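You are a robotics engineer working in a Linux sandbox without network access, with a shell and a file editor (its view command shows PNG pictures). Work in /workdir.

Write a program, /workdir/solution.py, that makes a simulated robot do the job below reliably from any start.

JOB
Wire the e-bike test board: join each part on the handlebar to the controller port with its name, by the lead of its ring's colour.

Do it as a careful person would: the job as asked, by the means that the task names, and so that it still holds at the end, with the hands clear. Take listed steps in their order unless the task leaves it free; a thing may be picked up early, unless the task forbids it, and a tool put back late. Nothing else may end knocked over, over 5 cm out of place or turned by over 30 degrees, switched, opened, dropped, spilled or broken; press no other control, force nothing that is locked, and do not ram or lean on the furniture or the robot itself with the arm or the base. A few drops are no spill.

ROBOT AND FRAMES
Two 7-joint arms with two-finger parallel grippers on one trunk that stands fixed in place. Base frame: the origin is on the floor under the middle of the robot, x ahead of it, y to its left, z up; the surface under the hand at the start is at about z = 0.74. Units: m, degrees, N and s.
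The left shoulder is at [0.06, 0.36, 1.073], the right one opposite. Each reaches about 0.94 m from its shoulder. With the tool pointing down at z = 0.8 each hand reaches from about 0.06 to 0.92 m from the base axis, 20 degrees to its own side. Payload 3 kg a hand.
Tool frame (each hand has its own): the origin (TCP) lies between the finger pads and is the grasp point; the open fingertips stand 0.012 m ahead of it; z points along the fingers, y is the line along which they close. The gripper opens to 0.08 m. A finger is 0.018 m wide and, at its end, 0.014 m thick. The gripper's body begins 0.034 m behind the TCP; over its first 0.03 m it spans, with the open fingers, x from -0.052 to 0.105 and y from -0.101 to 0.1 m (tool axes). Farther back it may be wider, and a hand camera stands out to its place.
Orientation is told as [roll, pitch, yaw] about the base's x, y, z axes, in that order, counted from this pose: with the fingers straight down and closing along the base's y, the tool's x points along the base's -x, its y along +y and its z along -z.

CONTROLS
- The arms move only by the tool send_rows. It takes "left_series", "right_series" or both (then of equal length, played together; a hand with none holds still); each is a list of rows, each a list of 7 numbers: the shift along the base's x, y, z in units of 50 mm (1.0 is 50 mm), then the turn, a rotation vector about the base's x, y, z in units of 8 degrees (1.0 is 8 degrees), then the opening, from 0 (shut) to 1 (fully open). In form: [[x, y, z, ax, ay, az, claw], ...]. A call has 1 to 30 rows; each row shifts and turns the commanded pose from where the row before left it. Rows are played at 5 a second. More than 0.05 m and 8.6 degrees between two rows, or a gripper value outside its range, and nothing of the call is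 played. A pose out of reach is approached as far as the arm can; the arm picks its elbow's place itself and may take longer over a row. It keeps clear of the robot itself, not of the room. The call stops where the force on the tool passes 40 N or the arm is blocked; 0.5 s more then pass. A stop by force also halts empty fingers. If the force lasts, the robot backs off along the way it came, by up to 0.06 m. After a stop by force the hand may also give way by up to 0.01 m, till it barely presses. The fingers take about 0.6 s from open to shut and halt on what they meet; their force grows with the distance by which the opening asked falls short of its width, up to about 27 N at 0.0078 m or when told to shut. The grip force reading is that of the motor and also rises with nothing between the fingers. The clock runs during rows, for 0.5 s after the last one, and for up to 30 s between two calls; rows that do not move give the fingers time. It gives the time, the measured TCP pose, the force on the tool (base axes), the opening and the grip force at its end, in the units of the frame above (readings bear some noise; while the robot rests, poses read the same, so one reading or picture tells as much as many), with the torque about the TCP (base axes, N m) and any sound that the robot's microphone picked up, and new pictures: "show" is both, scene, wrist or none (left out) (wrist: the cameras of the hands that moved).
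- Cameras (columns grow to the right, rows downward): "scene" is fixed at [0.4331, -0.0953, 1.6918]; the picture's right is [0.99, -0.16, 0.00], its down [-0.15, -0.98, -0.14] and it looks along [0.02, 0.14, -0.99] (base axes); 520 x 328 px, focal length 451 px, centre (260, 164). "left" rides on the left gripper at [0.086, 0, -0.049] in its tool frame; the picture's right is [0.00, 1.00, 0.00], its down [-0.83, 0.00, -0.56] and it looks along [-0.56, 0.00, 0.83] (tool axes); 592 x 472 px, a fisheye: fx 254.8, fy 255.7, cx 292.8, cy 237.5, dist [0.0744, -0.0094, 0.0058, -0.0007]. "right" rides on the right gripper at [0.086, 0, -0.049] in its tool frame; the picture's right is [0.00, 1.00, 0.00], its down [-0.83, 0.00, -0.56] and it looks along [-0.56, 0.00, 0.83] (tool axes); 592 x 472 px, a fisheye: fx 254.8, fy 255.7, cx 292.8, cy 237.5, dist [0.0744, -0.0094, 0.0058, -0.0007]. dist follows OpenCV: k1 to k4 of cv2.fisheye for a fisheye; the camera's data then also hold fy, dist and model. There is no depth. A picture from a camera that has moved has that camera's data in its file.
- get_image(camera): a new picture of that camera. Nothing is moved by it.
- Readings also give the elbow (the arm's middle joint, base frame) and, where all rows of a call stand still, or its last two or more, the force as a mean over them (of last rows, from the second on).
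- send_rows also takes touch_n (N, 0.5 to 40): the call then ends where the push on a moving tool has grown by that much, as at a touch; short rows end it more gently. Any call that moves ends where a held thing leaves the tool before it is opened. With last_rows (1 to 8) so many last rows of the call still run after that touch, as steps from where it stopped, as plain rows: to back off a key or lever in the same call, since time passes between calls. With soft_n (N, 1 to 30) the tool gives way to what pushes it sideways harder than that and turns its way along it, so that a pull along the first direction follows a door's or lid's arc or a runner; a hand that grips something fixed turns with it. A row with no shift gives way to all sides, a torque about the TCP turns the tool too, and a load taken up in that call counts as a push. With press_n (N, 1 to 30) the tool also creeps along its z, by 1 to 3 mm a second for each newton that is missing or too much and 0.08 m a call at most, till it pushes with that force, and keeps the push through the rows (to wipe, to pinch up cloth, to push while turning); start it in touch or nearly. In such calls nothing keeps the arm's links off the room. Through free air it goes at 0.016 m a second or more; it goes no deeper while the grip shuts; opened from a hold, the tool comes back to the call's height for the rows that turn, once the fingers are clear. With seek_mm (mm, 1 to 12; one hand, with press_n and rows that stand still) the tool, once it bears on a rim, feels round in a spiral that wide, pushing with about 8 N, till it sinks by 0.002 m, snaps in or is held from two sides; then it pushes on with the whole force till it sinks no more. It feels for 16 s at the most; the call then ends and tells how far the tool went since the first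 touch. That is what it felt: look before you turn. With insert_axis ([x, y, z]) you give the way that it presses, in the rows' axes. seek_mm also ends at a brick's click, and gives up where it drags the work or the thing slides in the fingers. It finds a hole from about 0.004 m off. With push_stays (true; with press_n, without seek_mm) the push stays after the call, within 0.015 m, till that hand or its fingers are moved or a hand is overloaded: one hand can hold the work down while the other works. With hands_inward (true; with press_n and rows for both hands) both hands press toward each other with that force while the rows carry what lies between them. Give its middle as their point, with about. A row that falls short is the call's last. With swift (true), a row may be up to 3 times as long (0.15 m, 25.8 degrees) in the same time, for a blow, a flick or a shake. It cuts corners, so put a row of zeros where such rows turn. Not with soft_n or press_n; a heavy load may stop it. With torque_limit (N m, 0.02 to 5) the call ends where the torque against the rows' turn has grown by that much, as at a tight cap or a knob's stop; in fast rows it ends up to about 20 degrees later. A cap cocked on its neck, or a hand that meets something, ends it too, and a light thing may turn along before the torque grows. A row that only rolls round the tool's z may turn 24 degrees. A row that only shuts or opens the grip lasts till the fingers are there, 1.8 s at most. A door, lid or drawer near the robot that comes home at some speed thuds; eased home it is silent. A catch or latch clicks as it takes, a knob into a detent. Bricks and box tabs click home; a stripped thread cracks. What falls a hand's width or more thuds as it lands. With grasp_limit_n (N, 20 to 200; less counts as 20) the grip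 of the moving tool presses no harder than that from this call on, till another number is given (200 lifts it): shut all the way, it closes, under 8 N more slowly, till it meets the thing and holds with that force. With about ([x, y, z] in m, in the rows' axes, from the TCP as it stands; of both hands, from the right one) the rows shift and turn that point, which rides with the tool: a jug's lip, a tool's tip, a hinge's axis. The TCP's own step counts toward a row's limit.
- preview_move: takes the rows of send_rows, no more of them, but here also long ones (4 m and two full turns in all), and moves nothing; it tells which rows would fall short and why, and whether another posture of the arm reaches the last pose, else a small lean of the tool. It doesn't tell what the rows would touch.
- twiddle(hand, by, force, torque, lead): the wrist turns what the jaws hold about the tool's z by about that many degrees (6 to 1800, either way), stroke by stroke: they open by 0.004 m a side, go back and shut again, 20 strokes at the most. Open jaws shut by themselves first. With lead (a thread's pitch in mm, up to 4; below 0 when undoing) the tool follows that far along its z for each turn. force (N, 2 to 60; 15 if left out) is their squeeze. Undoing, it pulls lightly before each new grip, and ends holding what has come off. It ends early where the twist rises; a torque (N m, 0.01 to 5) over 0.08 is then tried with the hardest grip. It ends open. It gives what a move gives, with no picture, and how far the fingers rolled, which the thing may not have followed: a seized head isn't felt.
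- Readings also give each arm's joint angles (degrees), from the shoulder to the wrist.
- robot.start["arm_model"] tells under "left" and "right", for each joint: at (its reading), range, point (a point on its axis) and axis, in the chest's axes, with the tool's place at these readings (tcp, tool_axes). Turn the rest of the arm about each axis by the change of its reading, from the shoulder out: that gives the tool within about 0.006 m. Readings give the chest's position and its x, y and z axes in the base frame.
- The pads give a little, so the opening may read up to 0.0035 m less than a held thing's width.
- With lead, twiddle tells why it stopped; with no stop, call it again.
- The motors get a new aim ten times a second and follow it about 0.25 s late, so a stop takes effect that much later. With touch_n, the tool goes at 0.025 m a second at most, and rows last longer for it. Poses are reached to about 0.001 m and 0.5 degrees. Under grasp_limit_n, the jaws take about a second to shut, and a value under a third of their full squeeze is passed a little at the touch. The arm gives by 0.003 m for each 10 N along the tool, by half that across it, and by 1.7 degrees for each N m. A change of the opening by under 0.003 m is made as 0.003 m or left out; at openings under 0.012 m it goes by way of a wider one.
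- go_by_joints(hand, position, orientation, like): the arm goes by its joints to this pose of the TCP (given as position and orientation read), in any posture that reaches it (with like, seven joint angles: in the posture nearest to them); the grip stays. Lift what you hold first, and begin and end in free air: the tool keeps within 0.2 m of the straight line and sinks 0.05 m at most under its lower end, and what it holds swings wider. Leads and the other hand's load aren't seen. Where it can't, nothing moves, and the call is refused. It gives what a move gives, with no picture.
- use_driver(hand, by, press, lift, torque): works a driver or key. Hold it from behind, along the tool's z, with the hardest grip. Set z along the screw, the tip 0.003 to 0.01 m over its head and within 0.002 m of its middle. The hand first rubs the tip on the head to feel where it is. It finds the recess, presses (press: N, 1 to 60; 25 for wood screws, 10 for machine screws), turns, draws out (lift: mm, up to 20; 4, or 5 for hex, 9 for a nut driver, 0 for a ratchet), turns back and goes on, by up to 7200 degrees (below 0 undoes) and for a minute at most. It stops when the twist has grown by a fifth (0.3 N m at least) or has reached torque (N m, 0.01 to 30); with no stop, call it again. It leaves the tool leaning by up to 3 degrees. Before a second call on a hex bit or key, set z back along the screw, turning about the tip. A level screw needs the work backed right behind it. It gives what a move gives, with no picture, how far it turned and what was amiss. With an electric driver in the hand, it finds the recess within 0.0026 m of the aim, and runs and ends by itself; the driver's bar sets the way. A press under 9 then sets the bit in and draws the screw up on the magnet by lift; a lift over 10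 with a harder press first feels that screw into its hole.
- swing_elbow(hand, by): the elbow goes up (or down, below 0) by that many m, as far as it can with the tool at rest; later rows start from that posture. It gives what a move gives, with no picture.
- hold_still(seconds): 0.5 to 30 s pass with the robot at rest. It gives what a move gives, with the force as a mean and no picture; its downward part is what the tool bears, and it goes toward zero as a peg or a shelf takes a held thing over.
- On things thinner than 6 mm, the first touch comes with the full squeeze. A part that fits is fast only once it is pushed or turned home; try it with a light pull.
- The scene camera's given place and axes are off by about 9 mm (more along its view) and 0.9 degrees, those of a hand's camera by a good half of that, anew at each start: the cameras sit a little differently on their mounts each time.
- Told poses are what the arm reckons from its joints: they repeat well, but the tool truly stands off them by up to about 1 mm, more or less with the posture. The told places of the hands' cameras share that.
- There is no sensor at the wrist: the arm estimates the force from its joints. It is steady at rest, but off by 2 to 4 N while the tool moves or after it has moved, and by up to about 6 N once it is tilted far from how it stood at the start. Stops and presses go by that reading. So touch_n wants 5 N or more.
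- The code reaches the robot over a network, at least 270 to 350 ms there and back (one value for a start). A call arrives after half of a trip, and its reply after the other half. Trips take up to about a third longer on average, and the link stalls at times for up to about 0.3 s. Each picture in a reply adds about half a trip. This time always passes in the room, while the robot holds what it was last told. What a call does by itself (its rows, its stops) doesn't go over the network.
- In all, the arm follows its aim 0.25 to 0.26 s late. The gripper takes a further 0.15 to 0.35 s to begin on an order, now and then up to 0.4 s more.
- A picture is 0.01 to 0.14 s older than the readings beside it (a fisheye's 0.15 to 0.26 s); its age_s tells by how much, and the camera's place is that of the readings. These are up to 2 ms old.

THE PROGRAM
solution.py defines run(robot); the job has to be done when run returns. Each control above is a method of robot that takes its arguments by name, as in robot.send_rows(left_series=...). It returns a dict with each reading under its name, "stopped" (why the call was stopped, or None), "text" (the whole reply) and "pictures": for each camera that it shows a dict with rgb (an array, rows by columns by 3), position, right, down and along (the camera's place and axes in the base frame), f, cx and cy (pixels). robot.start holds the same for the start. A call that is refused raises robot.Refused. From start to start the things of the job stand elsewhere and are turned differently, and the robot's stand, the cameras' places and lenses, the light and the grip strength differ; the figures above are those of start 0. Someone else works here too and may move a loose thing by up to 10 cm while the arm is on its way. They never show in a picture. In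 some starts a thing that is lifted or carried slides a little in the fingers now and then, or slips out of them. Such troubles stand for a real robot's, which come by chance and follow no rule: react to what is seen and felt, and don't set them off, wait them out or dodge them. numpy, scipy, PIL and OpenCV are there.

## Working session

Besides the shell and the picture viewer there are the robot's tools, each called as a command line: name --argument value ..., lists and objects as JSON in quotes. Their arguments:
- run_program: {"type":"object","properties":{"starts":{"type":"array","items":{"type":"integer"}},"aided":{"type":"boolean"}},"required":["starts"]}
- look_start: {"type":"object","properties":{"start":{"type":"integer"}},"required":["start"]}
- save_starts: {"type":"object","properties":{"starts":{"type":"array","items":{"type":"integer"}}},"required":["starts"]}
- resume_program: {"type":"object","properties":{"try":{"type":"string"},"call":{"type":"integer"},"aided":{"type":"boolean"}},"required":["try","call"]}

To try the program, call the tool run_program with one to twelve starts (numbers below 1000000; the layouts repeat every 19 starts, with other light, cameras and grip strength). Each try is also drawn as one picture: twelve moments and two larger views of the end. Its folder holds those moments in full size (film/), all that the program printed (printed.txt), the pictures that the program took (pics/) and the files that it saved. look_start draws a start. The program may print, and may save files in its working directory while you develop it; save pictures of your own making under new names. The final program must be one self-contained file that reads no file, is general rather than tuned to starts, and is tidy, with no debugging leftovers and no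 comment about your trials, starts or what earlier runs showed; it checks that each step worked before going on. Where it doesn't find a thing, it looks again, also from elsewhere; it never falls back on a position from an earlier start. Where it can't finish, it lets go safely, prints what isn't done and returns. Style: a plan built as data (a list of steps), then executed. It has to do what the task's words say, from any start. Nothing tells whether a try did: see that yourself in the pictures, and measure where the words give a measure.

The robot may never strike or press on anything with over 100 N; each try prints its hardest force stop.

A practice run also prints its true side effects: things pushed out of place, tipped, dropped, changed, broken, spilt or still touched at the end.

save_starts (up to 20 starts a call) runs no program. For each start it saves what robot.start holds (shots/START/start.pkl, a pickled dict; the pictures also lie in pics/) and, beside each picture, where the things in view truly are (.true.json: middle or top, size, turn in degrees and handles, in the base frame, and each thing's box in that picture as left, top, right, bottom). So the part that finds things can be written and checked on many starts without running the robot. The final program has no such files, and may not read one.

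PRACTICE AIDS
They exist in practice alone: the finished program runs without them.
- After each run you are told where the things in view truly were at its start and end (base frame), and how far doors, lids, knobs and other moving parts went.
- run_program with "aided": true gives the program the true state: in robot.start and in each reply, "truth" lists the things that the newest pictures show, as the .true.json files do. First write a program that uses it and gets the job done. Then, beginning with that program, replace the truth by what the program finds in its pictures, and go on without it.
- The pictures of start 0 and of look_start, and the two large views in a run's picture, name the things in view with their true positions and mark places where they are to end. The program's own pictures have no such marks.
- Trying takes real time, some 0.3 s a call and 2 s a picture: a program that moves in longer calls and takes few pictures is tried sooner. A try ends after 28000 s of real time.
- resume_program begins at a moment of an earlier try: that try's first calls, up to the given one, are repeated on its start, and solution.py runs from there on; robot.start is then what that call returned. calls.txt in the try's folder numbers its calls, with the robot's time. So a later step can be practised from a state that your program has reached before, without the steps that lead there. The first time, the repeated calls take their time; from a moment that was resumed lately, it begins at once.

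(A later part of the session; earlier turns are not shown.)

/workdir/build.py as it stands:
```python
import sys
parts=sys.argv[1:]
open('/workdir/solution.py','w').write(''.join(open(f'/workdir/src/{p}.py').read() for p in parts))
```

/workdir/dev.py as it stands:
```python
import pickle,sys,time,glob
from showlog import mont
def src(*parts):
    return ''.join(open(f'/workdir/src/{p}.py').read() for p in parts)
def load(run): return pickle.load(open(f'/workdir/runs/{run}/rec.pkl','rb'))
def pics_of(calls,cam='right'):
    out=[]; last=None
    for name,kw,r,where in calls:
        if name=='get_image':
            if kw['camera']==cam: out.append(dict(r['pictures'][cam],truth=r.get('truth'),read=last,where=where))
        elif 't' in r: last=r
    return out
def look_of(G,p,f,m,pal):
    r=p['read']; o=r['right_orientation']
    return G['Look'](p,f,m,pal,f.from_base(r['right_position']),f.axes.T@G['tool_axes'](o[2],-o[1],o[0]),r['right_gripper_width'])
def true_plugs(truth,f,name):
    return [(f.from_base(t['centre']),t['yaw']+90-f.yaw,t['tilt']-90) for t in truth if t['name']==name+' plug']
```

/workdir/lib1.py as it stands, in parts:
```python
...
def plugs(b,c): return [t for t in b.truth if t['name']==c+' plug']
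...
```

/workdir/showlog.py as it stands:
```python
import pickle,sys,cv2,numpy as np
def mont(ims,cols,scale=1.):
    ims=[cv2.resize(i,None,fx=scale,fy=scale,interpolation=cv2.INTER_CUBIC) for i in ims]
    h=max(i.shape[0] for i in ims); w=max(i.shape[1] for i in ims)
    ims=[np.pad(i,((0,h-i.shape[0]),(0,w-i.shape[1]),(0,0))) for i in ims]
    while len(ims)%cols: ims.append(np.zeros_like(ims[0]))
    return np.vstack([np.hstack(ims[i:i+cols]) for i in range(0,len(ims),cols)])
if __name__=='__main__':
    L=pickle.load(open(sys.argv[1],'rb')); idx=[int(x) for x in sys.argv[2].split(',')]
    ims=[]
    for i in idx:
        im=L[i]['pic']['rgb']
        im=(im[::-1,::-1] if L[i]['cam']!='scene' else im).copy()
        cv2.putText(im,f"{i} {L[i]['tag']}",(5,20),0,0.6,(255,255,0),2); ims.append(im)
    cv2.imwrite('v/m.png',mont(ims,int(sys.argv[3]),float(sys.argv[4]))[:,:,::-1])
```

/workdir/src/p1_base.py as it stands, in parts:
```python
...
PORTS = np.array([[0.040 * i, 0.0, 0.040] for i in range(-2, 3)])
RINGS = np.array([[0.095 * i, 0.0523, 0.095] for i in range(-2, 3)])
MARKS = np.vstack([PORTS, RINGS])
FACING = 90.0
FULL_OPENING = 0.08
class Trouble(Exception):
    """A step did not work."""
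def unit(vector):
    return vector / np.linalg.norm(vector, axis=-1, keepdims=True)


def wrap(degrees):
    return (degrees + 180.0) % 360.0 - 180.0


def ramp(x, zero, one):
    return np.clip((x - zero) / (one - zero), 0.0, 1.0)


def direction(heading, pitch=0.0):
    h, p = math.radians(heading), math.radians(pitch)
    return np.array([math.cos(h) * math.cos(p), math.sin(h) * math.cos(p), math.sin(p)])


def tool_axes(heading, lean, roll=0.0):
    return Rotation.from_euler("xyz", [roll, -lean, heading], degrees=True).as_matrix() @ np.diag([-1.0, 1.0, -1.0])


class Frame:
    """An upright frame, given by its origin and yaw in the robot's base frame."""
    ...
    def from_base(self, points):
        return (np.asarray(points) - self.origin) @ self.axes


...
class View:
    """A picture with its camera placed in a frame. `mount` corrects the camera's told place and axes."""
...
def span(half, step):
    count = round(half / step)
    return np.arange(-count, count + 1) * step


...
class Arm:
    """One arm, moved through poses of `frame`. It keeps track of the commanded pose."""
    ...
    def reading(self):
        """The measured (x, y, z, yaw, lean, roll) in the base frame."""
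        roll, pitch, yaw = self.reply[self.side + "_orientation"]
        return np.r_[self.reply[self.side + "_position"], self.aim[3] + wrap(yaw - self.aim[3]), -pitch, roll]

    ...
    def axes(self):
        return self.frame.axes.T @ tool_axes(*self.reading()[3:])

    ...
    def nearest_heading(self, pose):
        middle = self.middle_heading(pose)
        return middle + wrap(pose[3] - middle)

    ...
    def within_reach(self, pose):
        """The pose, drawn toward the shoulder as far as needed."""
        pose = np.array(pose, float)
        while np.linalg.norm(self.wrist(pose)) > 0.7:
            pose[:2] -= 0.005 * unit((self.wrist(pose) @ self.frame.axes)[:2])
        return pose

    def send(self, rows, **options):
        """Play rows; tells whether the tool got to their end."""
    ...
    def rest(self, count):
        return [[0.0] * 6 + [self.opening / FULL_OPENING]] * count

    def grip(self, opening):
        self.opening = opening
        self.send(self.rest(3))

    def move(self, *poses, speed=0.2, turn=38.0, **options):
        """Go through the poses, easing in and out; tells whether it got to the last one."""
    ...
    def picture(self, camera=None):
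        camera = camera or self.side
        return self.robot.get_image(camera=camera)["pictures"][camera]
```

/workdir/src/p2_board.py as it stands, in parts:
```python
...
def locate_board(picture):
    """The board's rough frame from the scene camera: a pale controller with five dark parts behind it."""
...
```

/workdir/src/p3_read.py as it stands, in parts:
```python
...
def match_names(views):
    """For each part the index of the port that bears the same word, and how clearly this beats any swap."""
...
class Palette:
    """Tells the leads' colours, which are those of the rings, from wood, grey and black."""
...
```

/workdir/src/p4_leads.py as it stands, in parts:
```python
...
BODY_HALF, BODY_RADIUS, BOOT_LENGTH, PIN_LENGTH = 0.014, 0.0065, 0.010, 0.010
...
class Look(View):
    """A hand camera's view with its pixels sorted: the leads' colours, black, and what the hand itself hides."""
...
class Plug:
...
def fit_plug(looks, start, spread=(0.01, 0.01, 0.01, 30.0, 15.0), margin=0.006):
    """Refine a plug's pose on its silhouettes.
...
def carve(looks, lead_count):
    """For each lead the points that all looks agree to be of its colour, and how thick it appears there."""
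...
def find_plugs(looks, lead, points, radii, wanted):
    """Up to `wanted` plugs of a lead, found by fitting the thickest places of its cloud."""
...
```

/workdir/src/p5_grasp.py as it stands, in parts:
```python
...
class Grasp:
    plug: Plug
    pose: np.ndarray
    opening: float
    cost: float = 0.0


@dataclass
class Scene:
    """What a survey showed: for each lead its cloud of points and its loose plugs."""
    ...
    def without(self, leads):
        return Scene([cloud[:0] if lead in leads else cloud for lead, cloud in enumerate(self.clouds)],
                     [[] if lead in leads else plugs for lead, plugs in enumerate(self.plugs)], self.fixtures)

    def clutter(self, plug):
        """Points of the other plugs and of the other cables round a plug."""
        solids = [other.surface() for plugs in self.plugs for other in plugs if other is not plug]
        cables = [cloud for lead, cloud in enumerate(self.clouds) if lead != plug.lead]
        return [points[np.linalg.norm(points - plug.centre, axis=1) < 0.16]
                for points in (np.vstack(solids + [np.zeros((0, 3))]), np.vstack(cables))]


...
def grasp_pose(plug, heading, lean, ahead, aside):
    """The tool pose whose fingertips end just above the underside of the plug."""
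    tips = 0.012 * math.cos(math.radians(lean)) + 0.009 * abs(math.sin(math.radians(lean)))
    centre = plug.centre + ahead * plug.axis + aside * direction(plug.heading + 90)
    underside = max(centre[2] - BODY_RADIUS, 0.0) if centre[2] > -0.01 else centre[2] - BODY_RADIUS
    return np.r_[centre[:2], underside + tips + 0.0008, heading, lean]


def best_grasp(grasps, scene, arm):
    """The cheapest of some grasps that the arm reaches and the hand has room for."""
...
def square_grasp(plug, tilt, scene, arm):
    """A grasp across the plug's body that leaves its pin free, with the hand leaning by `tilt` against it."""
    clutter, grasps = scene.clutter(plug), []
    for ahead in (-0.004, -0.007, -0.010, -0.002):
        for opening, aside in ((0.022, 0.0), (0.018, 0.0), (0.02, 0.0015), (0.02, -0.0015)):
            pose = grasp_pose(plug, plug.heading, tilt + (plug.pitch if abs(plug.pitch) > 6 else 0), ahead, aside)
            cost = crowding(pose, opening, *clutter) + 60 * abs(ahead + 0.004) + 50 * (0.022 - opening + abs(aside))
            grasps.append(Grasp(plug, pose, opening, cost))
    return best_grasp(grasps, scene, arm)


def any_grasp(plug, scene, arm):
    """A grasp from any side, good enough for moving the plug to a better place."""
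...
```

```bash
cd /workdir && sed -i '/plug.parts=/d' src/p4_leads.py && python - <<'EOF'
import re
s=open('src/p5_grasp.py').read()
s=s.replace("""    opening: float
    cost: float = 0.0
""","""    opening: float
    cost: float
    square: bool
""")
s=s.replace("grasps.append(Grasp(plug, pose, opening, cost))\n    return best_grasp(grasps, scene, arm)\n\n\ndef any_grasp","grasps.append(Grasp(plug, pose, opening, cost, square=True))\n    return best_grasp(grasps, scene, arm)\n\n\ndef any_grasp")
s=s.replace("                        grasps.append(Grasp(plug, pose, opening, cost))","                        grasps.append(Grasp(plug, pose, opening, cost, square=False))")
s=s.replace('''    def clutter(self, plug):''','''    def is_right_end(self, plug):
        others = [other for other in self.plugs[plug.lead] if other is not plug]
        return plug.centre[0] > others[0].centre[0] if others else abs(wrap(plug.heading)) < 90

    def clutter(self, plug):''')
s+='''

def choose_grasp(scene, lead, tilt, arm):
    """The best way to take a loose plug of a lead: rather the right one than the left, and rather squarely."""
    grasps = []
    for plug in scene.plugs[lead]:
        options = [square_grasp(plug, tilt, scene, arm)]
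        if options[0] is None or options[0].cost > 2.0:
            options.append(any_grasp(plug, scene, arm))
        for grasp in filter(None, options):
            grasp.cost += (0.0 if grasp.square else 2.0) + (0.0 if scene.is_right_end(plug) else 5.0)
            grasps.append(grasp)
    return min(grasps, key=lambda grasp: grasp.cost, default=None)


@dataclass
class Hold:
    """How a plug sits in the fingers: how far its centre is ahead of and below the TCP, and the hand's lean on it."""
    lead: int
    ahead: float
    below: float
    tilt: float

    @classmethod
    def of(cls, plug, pose):
        offset = plug.centre - pose[:3]
        return cls(plug.lead, offset @ direction(pose[3], plug.pitch), offset @ direction(pose[3], plug.pitch - 90),
                   pose[4] - plug.pitch)

    def offset(self, heading, pitch):
        return self.ahead * direction(heading, pitch) + self.below * direction(heading, pitch - 90)

    def plug(self, pose):
        """Where the plug is when the tool has this pose."""
        pitch = pose[4] - self.tilt
        return Plug(self.lead, pose[:3] + self.offset(pose[3], pitch), pose[3], pitch)

    def pose(self, centre, heading):
        """The tool pose that puts the plug there, level."""
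        return np.r_[centre - self.offset(heading, 0.0), heading, self.tilt]
'''
open('src/p5_grasp.py','w').write(s)
EOF
cat > src/p6_bench.py <<'EOF'


# ------------------------------------------------------------------------------------------------ steps

SEATS = MARKS - BODY_HALF * N
PORT_TILT, RING_TILT = 20.0, 28.0
TRAVEL_HEIGHT = 0.2
RELEASE_OPENING = 0.02
PLUG_WIDTHS = (0.0105, 0.0128)

READING_POSES = [(-0.10, -0.04, 0.14, 70, 30), (0.0, -0.03, 0.125, 90, 32), (0.10, -0.04, 0.14, 110, 30)]
SURVEYS = [[(0.27, -0.05, 0.21, 90, -18), (0.10, -0.15, 0.19, 90, 0), (-0.08, -0.03, 0.22, 90, -18)],
           [(0.36, -0.14, 0.22, 90, 0), (0.20, -0.03, 0.21, 90, -22), (0.02, -0.17, 0.22, 90, -8)],
           [(0.12, -0.04, 0.21, 90, -22), (-0.04, -0.18, 0.20, 90, -5), (-0.2, -0.04, 0.21, 90, -20)]]


def raised(pose, height):
    return np.r_[pose[:2], max(pose[2], height), pose[3:]]


def shifted(pose, shift):
    return np.r_[pose[:3] + shift, pose[3:]]


class Bench:
    """The right arm at the board, what it has found out, and the steps it can take."""

    def __init__(self, robot):
        self.robot = robot
        self.arm = Arm(robot, "right")
        self.mount = np.zeros(6)
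        self.pictures = []
        self.palette = None
        self.sockets = []
        self.seated = set()
        self.scene = None
        self.scene_is_fresh = False
        self.grasp = None
        self.hold = None

    # Moving and looking.

    def travel(self, pose):
        """Go to a pose with the empty hand, over the top of everything."""
        pose = self.arm.within_reach(pose)
        over = self.arm.within_reach(raised(pose, TRAVEL_HEIGHT))
        return self.arm.move(raised(self.arm.pose, TRAVEL_HEIGHT), over, pose)

    def carry(self, *poses, speed=0.16):
        arrived = self.arm.move(*(self.arm.within_reach(pose) for pose in poses), speed=speed)
        if self.arm.width < PLUG_WIDTHS[0]:
            raise Trouble("the plug slipped out of the fingers")
        if not arrived:
            raise Trouble("the hand was held up on its way")

    def look(self):
        arm = self.arm
        return Look(arm.picture(), arm.frame, self.mount, self.palette, arm.pose[:3], arm.axes, arm.width)

    def calibrate(self, marks, *reaches):
        for reach in reaches:
            self.arm.frame, self.mount, agreeing = calibrate(self.pictures, self.arm.frame, self.mount, marks, reach)
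        return agreeing

    def loose_ends(self, lead):
        return [socket for socket in self.sockets[lead] if socket not in self.seated]

    def anchor(self, lead):
        """Where the lead is already plugged in, or None."""
        return next((SEATS[socket] for socket in self.sockets[lead] if socket in self.seated), None)

    # Steps that only look.

    def find_board(self):
        Arm(self.robot, "left").move((0.25, 0.6, 1.1, 0, 0))
        frame = locate_board(self.arm.picture("scene"))
        if frame is None:
            raise Trouble("the board is not in sight")
        self.arm.frame = frame
        self.travel((0.0, -0.09, 0.2, FACING, 30))
        self.pictures = [self.arm.picture()]
        self.calibrate(range(len(PORTS), len(MARKS)), 0.035)
        if self.calibrate(range(len(MARKS)), 0.008) < 6:
            raise Trouble("the ports and rings were not made out")

    def read_names(self):
        for pose in READING_POSES:
            self.arm.move(pose)
            self.pictures.append(self.arm.picture())
        self.calibrate(range(len(MARKS)), 0.008, 0.003)
        views = [View(picture, self.arm.frame, self.mount) for picture in self.pictures[-len(READING_POSES):]]
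        ports, margin = match_names(views)
        if margin < 0.2:
            raise Trouble("the names could not be told apart")
        self.palette = Palette(views)
        self.sockets = [(int(port), len(PORTS) + lead) for lead, port in enumerate(ports)]

    def survey(self, poses):
        """Look the table over: which plugs are seated, and where the loose ones and the cables lie."""
        arm, shots = self.arm, []
        arm.move(raised(arm.pose, TRAVEL_HEIGHT))
        arm.opening = FULL_OPENING
        for pose in poses if arm.pose[0] > poses[1][0] else poses[::-1]:
            self.travel(pose)
            shots.append((arm.picture(), arm.reading()))
        if self.scene is None:
            self.pictures += [picture for picture, _ in shots]
            self.calibrate(range(len(MARKS)), 0.008, 0.003)
        looks = [Look(picture, arm.frame, self.mount, self.palette, arm.frame.from_base(pose[:3]),
                      arm.frame.axes.T @ tool_axes(*pose[3:]), FULL_OPENING) for picture, pose in shots]
        self.scene, self.scene_is_fresh = Scene([], []), True
        for lead, (points, radii) in enumerate(carve(looks, len(RINGS))):
            for socket in self.sockets[lead]:
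                plug = fit_plug(looks, Plug(lead, SEATS[socket], FACING), spread=(0.006, 0.001, 0.001, 2.0, 2.0))
                note("seat", lead, socket, socket in self.seated, plug.centre - SEATS[socket], plug.score)
                if socket in self.seated:
                    radii = radii * (np.linalg.norm(points - SEATS[socket], axis=1) > 0.022)
                    self.scene.fixtures.append((MARKS[socket] - (0.007, 0.04, 0.007), MARKS[socket] + (0.007, 0, 0.007)))
            self.scene.clouds.append(points)
            self.scene.plugs.append(find_plugs(looks, lead, points, radii, len(self.loose_ends(lead))))
        note("scene", self.scene, arm.frame, self.mount)

    def look_over(self):
        self.survey(SURVEYS[0])

    def find_grasp(self, lead, tilt):
        for poses in SURVEYS:
            if not self.scene_is_fresh:
                self.survey(poses)
            self.scene_is_fresh = False
            grasp = choose_grasp(self.scene, lead, tilt, self.arm)
            if grasp and (len(self.scene.plugs[lead]) == len(self.loose_ends(lead)) or grasp.cost < 5 or poses is SURVEYS[-1]):
                return grasp
        raise Trouble("no plug of it lies where the hand can take it")

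    # Steps that handle a plug.

    def pick(self, grasp):
        arm, self.grasp = self.arm, grasp
        arm.opening = grasp.opening
        hover = shifted(grasp.pose, 0.04 * Z)
        if not self.travel(hover):
            raise Trouble("the hand did not get over the plug")
        plug = fit_plug([self.look()], grasp.plug, spread=(0.005, 0.005, 0.0003, 10.0, 1.0))
        note("hover", grasp, plug)
        if plug.score < 0.35 or np.linalg.norm(plug.centre - grasp.plug.centre) > 0.006:
            raise Trouble("the plug is no longer where it was seen")
        pose = shifted(grasp.pose, (plug.centre - grasp.plug.centre) * (1, 1, 0))
        pose[3] += np.clip(plug.heading - grasp.plug.heading, -5, 5)
        arm.move(shifted(pose, 0.02 * Z), pose, speed=0.025, touch_n=7)
        if arm.pose[2] > pose[2] + 0.0045:
            raise Trouble("a finger came down on something")
        arm.grip(0.0)
        if not PLUG_WIDTHS[0] < arm.width < (PLUG_WIDTHS[1] if grasp.square else 0.03):
            raise Trouble("the fingers did not close on the plug alone")
        plug.centre[2] = max(plug.centre[2], BODY_RADIUS) if plug.centre[2] > 0.0095 else BODY_RADIUS
        plug.pitch = plug.pitch if abs(plug.pitch) > 6 else 0.0
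        self.hold = Hold.of(plug, arm.pose)

    def set_down(self, spot, heading):
        """Lay the held plug on the table and let go."""
        arm = self.arm
        pose = grasp_pose(Plug(self.hold.lead, np.r_[spot, BODY_RADIUS], heading), heading, min(self.hold.tilt, 20), 0, 0)
        pose[3] = arm.nearest_heading(pose)
        pose = arm.within_reach(pose)
        self.carry(raised(pose, arm.pose[2]), shifted(pose, 0.025 * Z))
        arm.move(shifted(pose, 0.002 * Z), speed=0.025, touch_n=7)
        self.release()

    def release(self):
        self.hold = None
        self.arm.grip(max(RELEASE_OPENING, self.arm.width + 0.006))

    def lift_out(self):
        """The first poses after a pick: up off the table, and out to where the hand can turn freely."""
        pose = raised(self.arm.pose, self.arm.pose[2] + 0.035)
        return [pose, np.r_[pose[0], min(pose[1], -0.105), pose[2:]]]

    def take(self, lead, tilt):
        """Take a loose plug squarely; one that lies awkwardly is first moved to a better place."""
        for _ in range(3):
            grasp = self.find_grasp(lead, tilt)
            self.pick(grasp)
            if grasp.square:
                return
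            anchor, u = self.anchor(lead), grasp.plug.centre[0]
            flip = 180 if abs(wrap(grasp.pose[3] - grasp.plug.heading)) > 90 else 0
            self.carry(*self.lift_out())
            if anchor is not None:
                self.set_down((anchor[0] + 0.23, -0.125), flip)
            elif self.scene.is_right_end(grasp.plug):
                self.set_down((np.clip(u + 0.05, 0.3, 0.36), -0.11), flip)
            else:
                self.set_down((np.clip(u - 0.03, -0.21, -0.1), -0.135), 180 - flip)
        raise Trouble("its plug could not be laid so that the hand can take it squarely")

    def draw_out(self):
        """Pull the lead out lengthwise from among the others, till it hangs from the hand."""
        *_, out = start = self.lift_out()
        if self.scene.is_right_end(self.grasp.plug):
            self.carry(*start, (max(out[0] + 0.03, 0.34), (out[1] - 0.13) / 2, 0.14, 0, 30), (0.39, -0.13, 0.27, 0, 45),
                       (0.39, -0.12, 0.39, 10, 50))
        else:
            self.carry(*start, (min(out[0], -0.24), -0.12, 0.15, 180, 30), (-0.28, -0.11, 0.38, 170, 50),
                       (-0.2, -0.08, 0.49, 130, 50), (0.2, -0.09, 0.49, 90, 50))

    def lay_tail(self, port):
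        """Lower the hanging end onto the table at the right, where it can be taken later."""
        u = MARKS[port][0] + 0.29
        self.carry((u - 0.02, -0.09, 0.39, 90, 50))
        self.carry((u - 0.05, -0.10, 0.34, 115, 45), (u - 0.13, -0.14, 0.28, 155, 30), (u - 0.25, -0.14, 0.17, 150, 20),
                   speed=0.12)

    def swing_in(self):
        """Lift the free end of a lead without pulling on the end that is plugged in."""
        pose, anchor = self.arm.pose, self.anchor(self.hold.lead)
        inward = unit((anchor - 0.08 * N - pose[:3]) * (1, 1, 0))
        low = raised(pose, pose[2] + 0.035)
        high = shifted(raised(pose, 0.15), 0.08 * inward)
        high[1] = min(high[1], -0.105)
        self.carry(low, np.r_[low[0], min(low[1], -0.105), low[2:]], high)

    def clear_column(self, socket):
        """How far beside a socket the hand meets the fewest cables on its way down."""
        cables = np.vstack([cloud for lead, cloud in enumerate(self.scene.clouds) if lead != self.hold.lead])
        u, n, z = (cables - MARKS[socket]).T
        u = u[(n > -0.07) & (n < -0.005) & (z > 0.012)]
        return min(span(0.06, 0.005), key=lambda aside: ramp(abs(u - aside), 0.028, 0.012).sum() + 500 * abs(aside))

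    def bring(self, socket):
        """Bring the held plug to just in front of a socket."""
        front = self.hold.pose(SEATS[socket] - 0.024 * N, FACING)
        column = shifted(front, self.clear_column(socket) * U)
        note("column", socket, column[0] - front[0])
        self.carry(shifted(raised(column, 0.15), -0.025 * N), shifted(column, 0.05 * Z))
        self.carry(shifted(column, 0.017 * Z), shifted(front, 0.017 * Z), front, speed=0.06)

    def check_hold(self):
        """See how the plug now sits in the fingers."""
        pose = self.arm.pose
        plug = fit_plug([self.look()], self.hold.plug(pose), spread=(0.004, 0.001, 0.004, 2.0, 8.0), margin=0.008)
        note("hold", self.hold, pose, plug)

    def plug_in(self, socket):
        arm = self.arm
        for seek in (4, 7, 10):
            self.check_hold()
            self.carry(self.hold.pose(SEATS[socket] - (PIN_LENGTH + 0.004) * N, FACING), speed=0.03)
            near = arm.pose
            arm.send(arm.rest(2), press_n=24, seek_mm=seek, insert_axis=(arm.frame.axes @ N).tolist())
            arm.aim = arm.reading()
            note("seek", socket, near, arm.pose, self.hold.pose(SEATS[socket], FACING), arm.reply["text"])
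            if "snap" in arm.reply["text"]:
                self.seated.add(socket)
                self.release()
                pose = arm.pose
                arm.move(shifted(pose, 0.03 * Z - 0.012 * N), shifted(pose, 0.1 * Z - 0.045 * N), speed=0.12)
                return
            self.carry(shifted(arm.pose, -0.012 * N), self.hold.pose(SEATS[socket] - 0.024 * N, FACING), speed=0.03)
        raise Trouble("the plug did not snap in")

    def let_go(self):
        """After a step has failed: lay down what is still held, and get the hand clear."""
        arm = self.arm
        self.scene_is_fresh = False
        try:
            if self.hold and arm.width > 0.003:
                anchor, pose = self.anchor(self.hold.lead), arm.pose
                self.carry(raised(pose, pose[2] + 0.02), raised(np.r_[pose[0], min(pose[1], -0.105), pose[2:]], 0.15))
                if anchor is None:
                    self.set_down((np.clip(pose[0], -0.15, 0.35), -0.17), 20 if pose[3] < 45 else 150)
                else:
                    self.set_down((anchor[0] + 0.23, -0.125), 10)
        except Trouble as trouble:
            print(f"While laying the plug down: {trouble}.")
        self.release()
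        arm.move(raised(arm.pose, TRAVEL_HEIGHT))


# ------------------------------------------------------------------------------------------------- plan

@dataclass
class Step:
    action: callable
    arguments: tuple = ()
    lead: int = None


FIRST_STEPS = [Step(Bench.find_board), Step(Bench.read_names)]
SETBACKS_PER_LEAD = 4


def lead_order(bench, leads, setbacks):
    """Leads that are half done come first, then those easiest to take with the ones before them out of the way."""
    order, left = [], list(leads)

    def cost(lead):
        grasp = choose_grasp(bench.scene.without(order), lead, PORT_TILT, bench.arm)
        if grasp is None:
            return 20.0 + setbacks[lead]
        if bench.anchor(lead) is not None:
            return -20.0 + 10 * setbacks[lead]
        if not bench.scene.is_right_end(grasp.plug):
            return -10.0 + grasp.cost + 3 * setbacks[lead]
        return grasp.cost + 3 * setbacks[lead] + 3 * (RINGS[lead][0] > 0.15) + 5 * grasp.plug.centre[1]

    while left:
        order.append(min(left, key=cost))
        left.remove(order[-1])
    return order


def wiring_plan(bench, setbacks):
    """The steps for all that is still to be wired."""
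    leads = [lead for lead in range(len(RINGS)) if bench.loose_ends(lead) and setbacks[lead] < SETBACKS_PER_LEAD]
    plan = []
    for lead in lead_order(bench, leads, setbacks):
        ends = bench.loose_ends(lead)
        for socket in ends:
            steps = [(Bench.take, lead, PORT_TILT if socket < len(PORTS) else RING_TILT)]
            if socket == ends[-1]:
                steps += [(Bench.swing_in,)]
            else:
                steps += [(Bench.draw_out,), (Bench.lay_tail, socket)]
            steps += [(Bench.bring, socket), (Bench.plug_in, socket)]
            plan += [Step(action, tuple(arguments), lead) for action, *arguments in steps]
    return plan


def execute(bench, plan):
    """Carry out a plan; gives the step that failed, or None."""
    for step in plan:
        try:
            note("step", step)
            step.action(bench, *step.arguments)
        except (Trouble, bench.robot.Refused) as trouble:
            subject = "the board" if step.lead is None else f"the {bench.palette.names[step.lead]} lead"
            print(f"Setback with {subject} ({step.action.__name__}): {trouble}.")
            bench.let_go()
            return step
    return None


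def run(robot):
    bench = Bench(robot)
    if execute(bench, FIRST_STEPS):
        print("Not done: no lead is wired.")
        return
    setbacks = [0] * len(RINGS)
    while True:
        bench.look_over()
        plan = wiring_plan(bench, setbacks)
        if not plan:
            break
        failed = execute(bench, plan)
        if failed:
            setbacks[failed.lead] += 1
    unfinished = [name for lead, name in enumerate(bench.palette.names) if bench.loose_ends(lead)]
    print(f"Not done: the leads {', '.join(unfinished)}." if unfinished else "All five leads are wired.")
EOF
cat > src/dev_rec.py <<'EOF'


import pickle as _pickle, traceback as _tb, time as _time, dataclasses as _dc
_NOTES = []; _R = [None]
def _plain(x):
    if isinstance(x, Step): return (x.action.__name__, x.arguments, x.lead)
    if isinstance(x, Frame): return (x.origin.copy(), x.yaw)
    if _dc.is_dataclass(x): return {k: _plain(v) for k, v in vars(x).items()}
    if isinstance(x, (list, tuple)): return [_plain(v) for v in x]
    if isinstance(x, np.ndarray): return x.copy()
    return x
def note(*a): _NOTES.append((len(_R[0].calls), *_plain(a)))
class _Rec:
    def __init__(s, robot):
        s._r = robot; s.start = dict(robot.start); s.Refused = robot.Refused; s.calls = []
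        s.start.setdefault('arm_model', {'left': {'point': [[0.06, 0.36, 0]]}, 'right': {'point': [[0.06, -0.36, 0]]}})
    def __getattr__(s, name):
        f = getattr(s._r, name)
        def call(**kw):
            import inspect
            where = [fr.function for fr in inspect.stack(0)[1:7]]
            r = f(**kw)
            s.calls.append((name, kw, dict(r), where))
            return r
        return call
_real_run = run
def run(robot):
    rec = _R[0] = _Rec(robot); t0 = _time.time()
    try:
        _real_run(rec)
    except Exception:
        print(_tb.format_exc())
    finally:
        print('real s', round(_time.time() - t0), 'cpu', round(_time.process_time()), 'sim', max([c[2].get('t', 0) for c in rec.calls] + [0]))
        _pickle.dump((rec.start, rec.calls, _NOTES), open('rec.pkl', 'wb'))
EOF
cat > t_plan.py <<'EOF'
from dev import *
exec(src('p1_base','p2_board','p3_read','p4_leads','p5_grasp','p6_bench'))
note=lambda *a:None
np.set_printoptions(suppress=True,precision=0,linewidth=220)
cal=pickle.load(open('cal7.pkl','rb'))
class R: pass
for s in map(int,sys.argv[1:]):
    st,c=load(f'007_start{s}')[:2]; P=pics_of(c); o,y,m=cal[s]; f=Frame(o,y)
    r=R(); r.start=st; b=Bench(r); b.arm.frame=f; b.mount=m
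    b.palette=pal=Palette([View(p,f,m) for p in P[1:4]]); b.sockets=[(p,5+k) for k,p in enumerate([1,0,4,2,3])]
    looks=[look_of(globals(),p,f,m,pal) for p in P[4:7]]
    cl=carve(looks,5); b.scene=Scene([x[0] for x in cl],[find_plugs(looks,k,*cl[k],2) for k in range(5)])
    t=time.time(); order=lead_order(b,range(5),[0]*5); t=time.time()-t; out=[]
    for i,k in enumerate(order):
        g=choose_grasp(b.scene.without(order[:i]),k,20,b.arm)
        out.append(pal.names[k]+(f" {'R' if b.scene.is_right_end(g.plug) else 'L'} {'sq' if g.square else 'pinch%d/%d'%(wrap(g.pose[3]-g.plug.heading),g.pose[4])} {g.cost:.1f}" if g else ' None'))
    print(s,f'{t:.1f}s',' | '.join(out))
EOF
python t_plan.py 0 1 2 3 4 5 6 7 8 9 10 11
```

```text
0 4.0s green R sq 0.0 | orange R sq 0.0 | blue R sq 0.0 | red R sq 0.0 | yellow R pinch-35/-20 3.1
1 1.2s green R sq 0.0 | orange R sq 0.0 | blue R sq 0.0 | yellow R pinch0/15 2.4 | red R sq 0.0
2 3.3s green R sq 0.0 | orange R sq 0.0 | blue R sq 0.0 | yellow R sq 0.5 | red R pinch20/15 2.3
3 8.2s orange R sq 0.0 | green R sq 0.0 | blue R sq 0.2 | red R sq 0.0 | yellow R pinch-20/-20 2.7
4 4.7s green R sq 0.0 | orange R sq 0.0 | blue R sq 0.0 | yellow R pinch-180/15 2.3 | red R pinch160/15 2.5
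5 3.8s green R sq 0.0 | blue R sq 0.0 | orange R sq 0.0 | yellow R pinch-20/0 2.4 | red R sq 0.0
6 3.9s green R sq 0.0 | orange R sq 0.0 | blue R sq 1.0 | red R sq 0.0 | yellow R pinch-35/-20 3.4
7 3.8s green R sq 0.0 | blue R sq 0.0 | orange R pinch20/28 2.5 | yellow R pinch0/15 3.2 | red R pinch35/15 2.7
8 1.2s yellow L pinch-160/28 7.7 | orange R sq 0.0 | green R sq 0.0 | blue R sq 0.0 | red R sq 0.0
9 2.2s green R sq 0.0 | blue R sq 0.0 | orange R sq 0.0 | yellow R pinch0/0 2.2 | red R sq 0.0
10 0.7s yellow L pinch-160/28 7.7 | blue R sq 0.0 | green R sq 0.0 | orange R sq 0.0 | red R sq 0.0
11 3.8s green R sq 0.0 | orange R sq 0.0 | blue R sq 0.0 | red R sq 0.0 | yellow R pinch145/28 3.1
```

```bash
cd /workdir && python build.py p1_base p2_board p3_read p4_leads p5_grasp p6_bench dev_rec && python -c "import solution"
```

```text
(no output)
```

run_program --starts '[0,3,4,10]' --aided true

```text
start 0: the program ran to its end; ended at 124 s after 53 calls; force stops 0; side effects: none; picture: runs/008_start0/film.png
truly, at the start (base frame, m): orange lead middle [0.502, -0.077, 0.743]; orange plug middle [0.378, 0.05, 0.746], turned 44.0 degrees; orange plug middle [0.626, -0.204, 0.746], turned -136.0 degrees; yellow lead middle [0.543, 0.039, 0.743]; yellow plug middle [0.42, 0.168, 0.746], turned 43.0 degrees; yellow plug middle [0.665, -0.09, 0.746], turned -137.0 degrees; green lead middle [0.43, -0.043, 0.743]; green plug middle [0.314, 0.092, 0.746], turned 40.0 degrees; green plug middle [0.545, -0.178, 0.746], turned -140.0 degrees; blue lead middle [0.475, -0.013, 0.743]; blue plug middle [0.349, 0.113, 0.746], turned 45.0 degrees; blue plug middle [0.601, -0.138, 0.746], turned -135.0 degrees; red lead middle [0.545, -0.037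, 0.743]; red plug middle [0.416, 0.086, 0.746], turned 47.0 degrees; red plug middle [0.674, -0.159, 0.746], turned -133.0 degrees
truly, at the end (base frame, m): orange lead middle [0.503, -0.077, 0.743]; orange plug middle [0.379, 0.05, 0.747], turned 44.0 degrees; orange plug middle [0.628, -0.204, 0.747], turned -137.0 degrees; yellow lead middle [0.543, 0.039, 0.743]; yellow plug middle [0.42, 0.168, 0.746], turned 43.0 degrees; yellow plug middle [0.665, -0.09, 0.746], turned -137.0 degrees; green lead middle [0.508, -0.127, 0.736]; green plug middle [0.449, -0.188, 0.608], turned 115.0 degrees; green plug middle [0.619, -0.01, 0.781], turned -45.0 degrees; blue lead middle [0.475, -0.013, 0.743]; blue plug middle [0.349, 0.113, 0.746], turned 45.0 degrees; blue plug middle [0.601, -0.138, 0.746], turned -135.0 degrees; red lead middle [0.545, -0.037, 0.743]; red plug middle [0.416, 0.086, 0.746], turned 47.0 degrees; red plug middle [0.674, -0.159, 0.746], turned -133.0 degrees
Setback with the green lead (take): no plug of it lies where the hand can take it.
Traceback (most recent call last):
  File "solution.py", line 1101, in execute
    step.action(bench, *step.arguments)
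    ~~~~~~~~~~~^^^^^^^^^^^^^^^^^^^^^^^^
  File "solution.py", line 948, in take
    grasp = self.find_grasp(lead, tilt)
  File "solution.py", line 900, in find_grasp
    raise Trouble("no plug of it lies where the hand can take it")
<run_path>.Trouble: no plug of it lies where the hand can take it

During handling of the above exception, another exception occurred:

Traceback (most recent call last):
  File "solution.py", line 1155, in run
    _real_run(rec)
    ~~~~~~~~~^^^^^
  File "solution.py", line 1121, in run
    failed = execute(bench, plan)
  File "solution.py", line 1105, in execute
    bench.let_go()
    ~~~~~~~~~~~~^^
  File "solution.py", line 1042, in let_go
    self.release()
    ~~~~~~~~~~~~^^
  File "solution.py", line 938, in release
    self.arm.grip(max(RELEASE_OPENING, self.arm.width + 0.006))
    ~~~~~~~~~~~~~^^^^^^^^^^^^^^^^^^^^^^^^^^^^^^^^^^^^^^^^^^^^^^
  File "solution.py", line 188, in grip
    self.send(self.rest(3))
    ~~~~~~~~~^^^^^^^^^^^^^^
  File "solution.py", line 176, in send
    self.reply = self.robot.send_rows(**{self.side + "_series": rows}, **options)
                 ~~~~~~~~~~~~~~~~~~~~^^^^^^^^^^^^^^^^^^^^^^^^^^^^^^^^^^^^^^^^^^^^
  File "solution.py", line 1147, in call
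    r = f(**kw)
Refused: 1.0725 is not a number from 0 to 1

real s 178 cpu 29 sim 118.0

start 3: the program ran to its end; ended at 234 s after 97 calls; force stops 0; side effects: none; picture: runs/008_start3/film.png
truly, at the start (base frame, m): orange lead middle [0.577, -0.081, 0.743]; orange plug middle [0.448, 0.042, 0.746], turned 46.0 degrees; orange plug middle [0.705, -0.204, 0.746], turned -134.0 degrees; yellow lead middle [0.633, 0.019, 0.743]; yellow plug middle [0.511, 0.149, 0.746], turned 43.0 degrees; yellow plug middle [0.755, -0.11, 0.746], turned -137.0 degrees; green lead middle [0.509, -0.049, 0.743]; green plug middle [0.381, 0.074, 0.746], turned 46.0 degrees; green plug middle [0.637, -0.172, 0.746], turned -134.0 degrees; blue lead middle [0.53, -0.009, 0.743]; blue plug middle [0.406, 0.119, 0.746], turned 44.0 degrees; blue plug middle [0.654, -0.137, 0.746], turned -136.0 degrees; red lead middle [0.68, -0.077, 0.743]; red plug middle [0.586, 0.074, 0.747], turned 34.0 degrees; red plug middle [0.776, -0.228, 0.746], turned -146.0 degrees
truly, at the end (base frame, m): orange lead middle [0.515, 0.083, 0.81]; orange plug middle [0.536, 0.217, 0.835], turned -46.0 degrees; orange plug middle [0.605, 0.075, 0.78], turned -45.0 degrees; yellow lead middle [0.633, 0.019, 0.743]; yellow plug middle [0.511, 0.149, 0.747], turned 43.0 degrees; yellow plug middle [0.755, -0.11, 0.747], turned -137.0 degrees; green lead middle [0.721, -0.104, 0.754]; green plug middle [0.877, -0.102, 0.748], turned -80.0 degrees; green plug middle [0.69, -0.01, 0.78], turned -45.0 degrees; blue lead middle [0.53, -0.009, 0.743]; blue plug middle [0.406, 0.119, 0.747], turned 44.0 degrees; blue plug middle [0.659, -0.132, 0.747], turned -129.0 degrees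; red lead middle [0.688, -0.071, 0.743]; red plug middle [0.586, 0.074, 0.747], turned 34.0 degrees; red plug middle [0.774, -0.225, 0.747], turned -157.0 degrees
Setback with the green lead (take): no plug of it lies where the hand can take it.
Traceback (most recent call last):
  File "solution.py", line 1101, in execute
    step.action(bench, *step.arguments)
    ~~~~~~~~~~~^^^^^^^^^^^^^^^^^^^^^^^^
  File "solution.py", line 948, in take
    grasp = self.find_grasp(lead, tilt)
  File "solution.py", line 900, in find_grasp
    raise Trouble("no plug of it lies where the hand can take it")
<run_path>.Trouble: no plug of it lies where the hand can take it

During handling of the above exception, another exception occurred:

Traceback (most recent call last):
  File "solution.py", line 1155, in run
    _real_run(rec)
    ~~~~~~~~~^^^^^
  File "solution.py", line 1121, in run
    failed = execute(bench, plan)
  File "solution.py", line 1105, in execute
    bench.let_go()
    ~~~~~~~~~~~~^^
  File "solution.py", line 1042, in let_go
    self.release()
    ~~~~~~~~~~~~^^
  File "solution.py", line 938, in release
    self.arm.grip(max(RELEASE_OPENING, self.arm.width + 0.006))
    ~~~~~~~~~~~~~^^^^^^^^^^^^^^^^^^^^^^^^^^^^^^^^^^^^^^^^^^^^^^
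  File "solution.py", line 188, in grip
    self.send(self.rest(3))
    ~~~~~~~~~^^^^^^^^^^^^^^
  File "solution.py", line 176, in send
    self.reply = self.robot.send_rows(**{self.side + "_series": rows}, **options)
                 ~~~~~~~~~~~~~~~~~~~~^^^^^^^^^^^^^^^^^^^^^^^^^^^^^^^^^^^^^^^^^^^^
  File "solution.py", line 1147, in call
    r = f(**kw)
Refused: 1.06875 is not a number from 0 to 1

real s 399 cpu 43 sim 227.6

start 4: the program ran to its end; ended at 123 s after 53 calls; force stops 0; side effects: none; picture: runs/008_start4/film.png
truly, at the start (base frame, m): orange lead middle [0.553, -0.062, 0.743]; orange plug middle [0.428, 0.063, 0.746], turned 45.0 degrees; orange plug middle [0.679, -0.188, 0.746], turned -135.0 degrees; yellow lead middle [0.574, 0.039, 0.744]; yellow plug middle [0.459, 0.162, 0.746], turned 58.0 degrees; yellow plug middle [0.591, -0.121, 0.747], turned 165.0 degrees; green lead middle [0.495, -0.077, 0.743]; green plug middle [0.369, 0.049, 0.746], turned 45.0 degrees; green plug middle [0.621, -0.202, 0.746], turned -135.0 degrees; blue lead middle [0.546, -0.013, 0.743]; blue plug middle [0.42, 0.113, 0.746], turned 45.0 degrees; blue plug middle [0.672, -0.138, 0.746], turned -135.0 degrees; red lead middle [0.654, -0.021, 0.743]; red plug middle [0.541, 0.116, 0.747], turned 36.0 degrees; red plug middle [0.782, -0.144, 0.746], turned -130.0 degrees
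truly, at the end (base frame, m): orange lead middle [0.553, -0.062, 0.743]; orange plug middle [0.428, 0.063, 0.746], turned 45.0 degrees; orange plug middle [0.679, -0.188, 0.746], turned -135.0 degrees; yellow lead middle [0.574, 0.039, 0.744]; yellow plug middle [0.46, 0.163, 0.747], turned 58.0 degrees; yellow plug middle [0.598, -0.123, 0.747], turned 171.0 degrees; green lead middle [0.719, -0.105, 0.759]; green plug middle [0.866, -0.08, 0.749], turned -63.0 degrees; green plug middle [0.69, -0.01, 0.78], turned -45.0 degrees; blue lead middle [0.546, -0.013, 0.743]; blue plug middle [0.42, 0.113, 0.747], turned 45.0 degrees; blue plug middle [0.672, -0.138, 0.747], turned -135.0 degrees; red lead middle [0.654, -0.021, 0.743]; red plug middle [0.541, 0.116, 0.747], turned 36.0 degrees; red plug middle [0.782, -0.144, 0.747], turned -130.0 degrees
Setback with the green lead (take): no plug of it lies where the hand can take it.
Traceback (most recent call last):
  File "solution.py", line 1101, in execute
    step.action(bench, *step.arguments)
    ~~~~~~~~~~~^^^^^^^^^^^^^^^^^^^^^^^^
  File "solution.py", line 948, in take
    grasp = self.find_grasp(lead, tilt)
  File "solution.py", line 900, in find_grasp
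    raise Trouble("no plug of it lies where the hand can take it")
<run_path>.Trouble: no plug of it lies where the hand can take it

During handling of the above exception, another exception occurred:

Traceback (most recent call last):
  File "solution.py", line 1155, in run
    _real_run(rec)
    ~~~~~~~~~^^^^^
  File "solution.py", line 1121, in run
    failed = execute(bench, plan)
  File "solution.py", line 1105, in execute
    bench.let_go()
    ~~~~~~~~~~~~^^
  File "solution.py", line 1042, in let_go
    self.release()
    ~~~~~~~~~~~~^^
  File "solution.py", line 938, in release
    self.arm.grip(max(RELEASE_OPENING, self.arm.width + 0.006))
    ~~~~~~~~~~~~~^^^^^^^^^^^^^^^^^^^^^^^^^^^^^^^^^^^^^^^^^^^^^^
  File "solution.py", line 188, in grip
    self.send(self.rest(3))
    ~~~~~~~~~^^^^^^^^^^^^^^
  File "solution.py", line 176, in send
    self.reply = self.robot.send_rows(**{self.side + "_series": rows}, **options)
                 ~~~~~~~~~~~~~~~~~~~~^^^^^^^^^^^^^^^^^^^^^^^^^^^^^^^^^^^^^^^^^^^^
  File "solution.py", line 1147, in call
    r = f(**kw)
Refused: 1.0725 is not a number from 0 to 1

real s 175 cpu 27 sim 118.1

start 10: the program ran to its end; ended at 329 s after 128 calls; force stops 0; side effects: none; picture: runs/008_start10/film.png
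truly, at the start (base frame, m): orange lead middle [0.627, -0.129, 0.743]; orange plug middle [0.492, -0.012, 0.747], turned 52.0 degrees; orange plug middle [0.753, -0.254, 0.746], turned -136.0 degrees; yellow lead middle [0.611, 0.036, 0.743]; yellow plug middle [0.48, 0.156, 0.746], turned 48.0 degrees; yellow plug middle [0.743, -0.084, 0.746], turned -132.0 degrees; green lead middle [0.498, -0.048, 0.743]; green plug middle [0.369, 0.074, 0.746], turned 47.0 degrees; green plug middle [0.617, -0.179, 0.746], turned -142.0 degrees; blue lead middle [0.571, -0.09, 0.743]; blue plug middle [0.463, 0.051, 0.747], turned 37.0 degrees; blue plug middle [0.681, -0.23, 0.747], turned -144.0 degrees; red lead middle [0.551, 0.003, 0.743]; red plug middle [0.426, 0.13, 0.746], turned 44.0 degrees; red plug middle [0.676, -0.124, 0.746], turned -136.0 degrees
truly, at the end (base frame, m): orange lead middle [0.672, -0.024, 0.753]; orange plug middle [0.499, -0.015, 0.747], turned -98.0 degrees; orange plug middle [0.812, 0.049, 0.759], turned 142.0 degrees; yellow lead middle [0.611, 0.036, 0.743]; yellow plug middle [0.48, 0.156, 0.746], turned 48.0 degrees; yellow plug middle [0.743, -0.084, 0.746], turned -132.0 degrees; green lead middle [0.577, -0.126, 0.735]; green plug middle [0.518, -0.186, 0.608], turned 114.0 degrees; green plug middle [0.69, -0.01, 0.78], turned -45.0 degrees; blue lead middle [0.639, -0.04, 0.778]; blue plug middle [0.738, 0.016, 0.835], turned -43.0 degrees; blue plug middle [0.633, 0.046, 0.78], turned -44.0 degrees; red lead middle [0.551, 0.003, 0.743]; red plug middle [0.426, 0.13, 0.747], turned 44.0 degrees; red plug middle [0.675, -0.124, 0.747], turned -136.0 degrees
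Setback with the yellow lead (take): the plug is no longer where it was seen.
Setback with the blue lead (plug_in): the hand was held up on its way.
Setback with the green lead (take): no plug of it lies where the hand can take it.
Traceback (most recent call last):
  File "solution.py", line 1101, in execute
    step.action(bench, *step.arguments)
    ~~~~~~~~~~~^^^^^^^^^^^^^^^^^^^^^^^^
  File "solution.py", line 948, in take
    grasp = self.find_grasp(lead, tilt)
  File "solution.py", line 900, in find_grasp
    raise Trouble("no plug of it lies where the hand can take it")
<run_path>.Trouble: no plug of it lies where the hand can take it

During handling of the above exception, another exception occurred:

Traceback (most recent call last):
  File "solution.py", line 1155, in run
    _real_run(rec)
    ~~~~~~~~~^^^^^
  File "solution.py", line 1121, in run
    failed = execute(bench, plan)
  File "solution.py", line 1105, in execute
    bench.let_go()
    ~~~~~~~~~~~~^^
  File "solution.py", line 1042, in let_go
    self.release()
    ~~~~~~~~~~~~^^
  File "solution.py", line 938, in release
    self.arm.grip(max(RELEASE_OPENING, self.arm.width + 0.006))
    ~~~~~~~~~~~~~^^^^^^^^^^^^^^^^^^^^^^^^^^^^^^^^^^^^^^^^^^^^^^
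  File "solution.py", line 188, in grip
    self.send(self.rest(3))
    ~~~~~~~~~^^^^^^^^^^^^^^
  File "solution.py", line 176, in send
    self.reply = self.robot.send_rows(**{self.side + "_series": rows}, **options)
                 ~~~~~~~~~~~~~~~~~~~~^^^^^^^^^^^^^^^^^^^^^^^^^^^^^^^^^^^^^^^^^^^^
  File "solution.py", line 1147, in call
    r = f(**kw)
Refused: 1.06875 is not a number from 0 to 1

real s 589 cpu 51 sim 322.5
```

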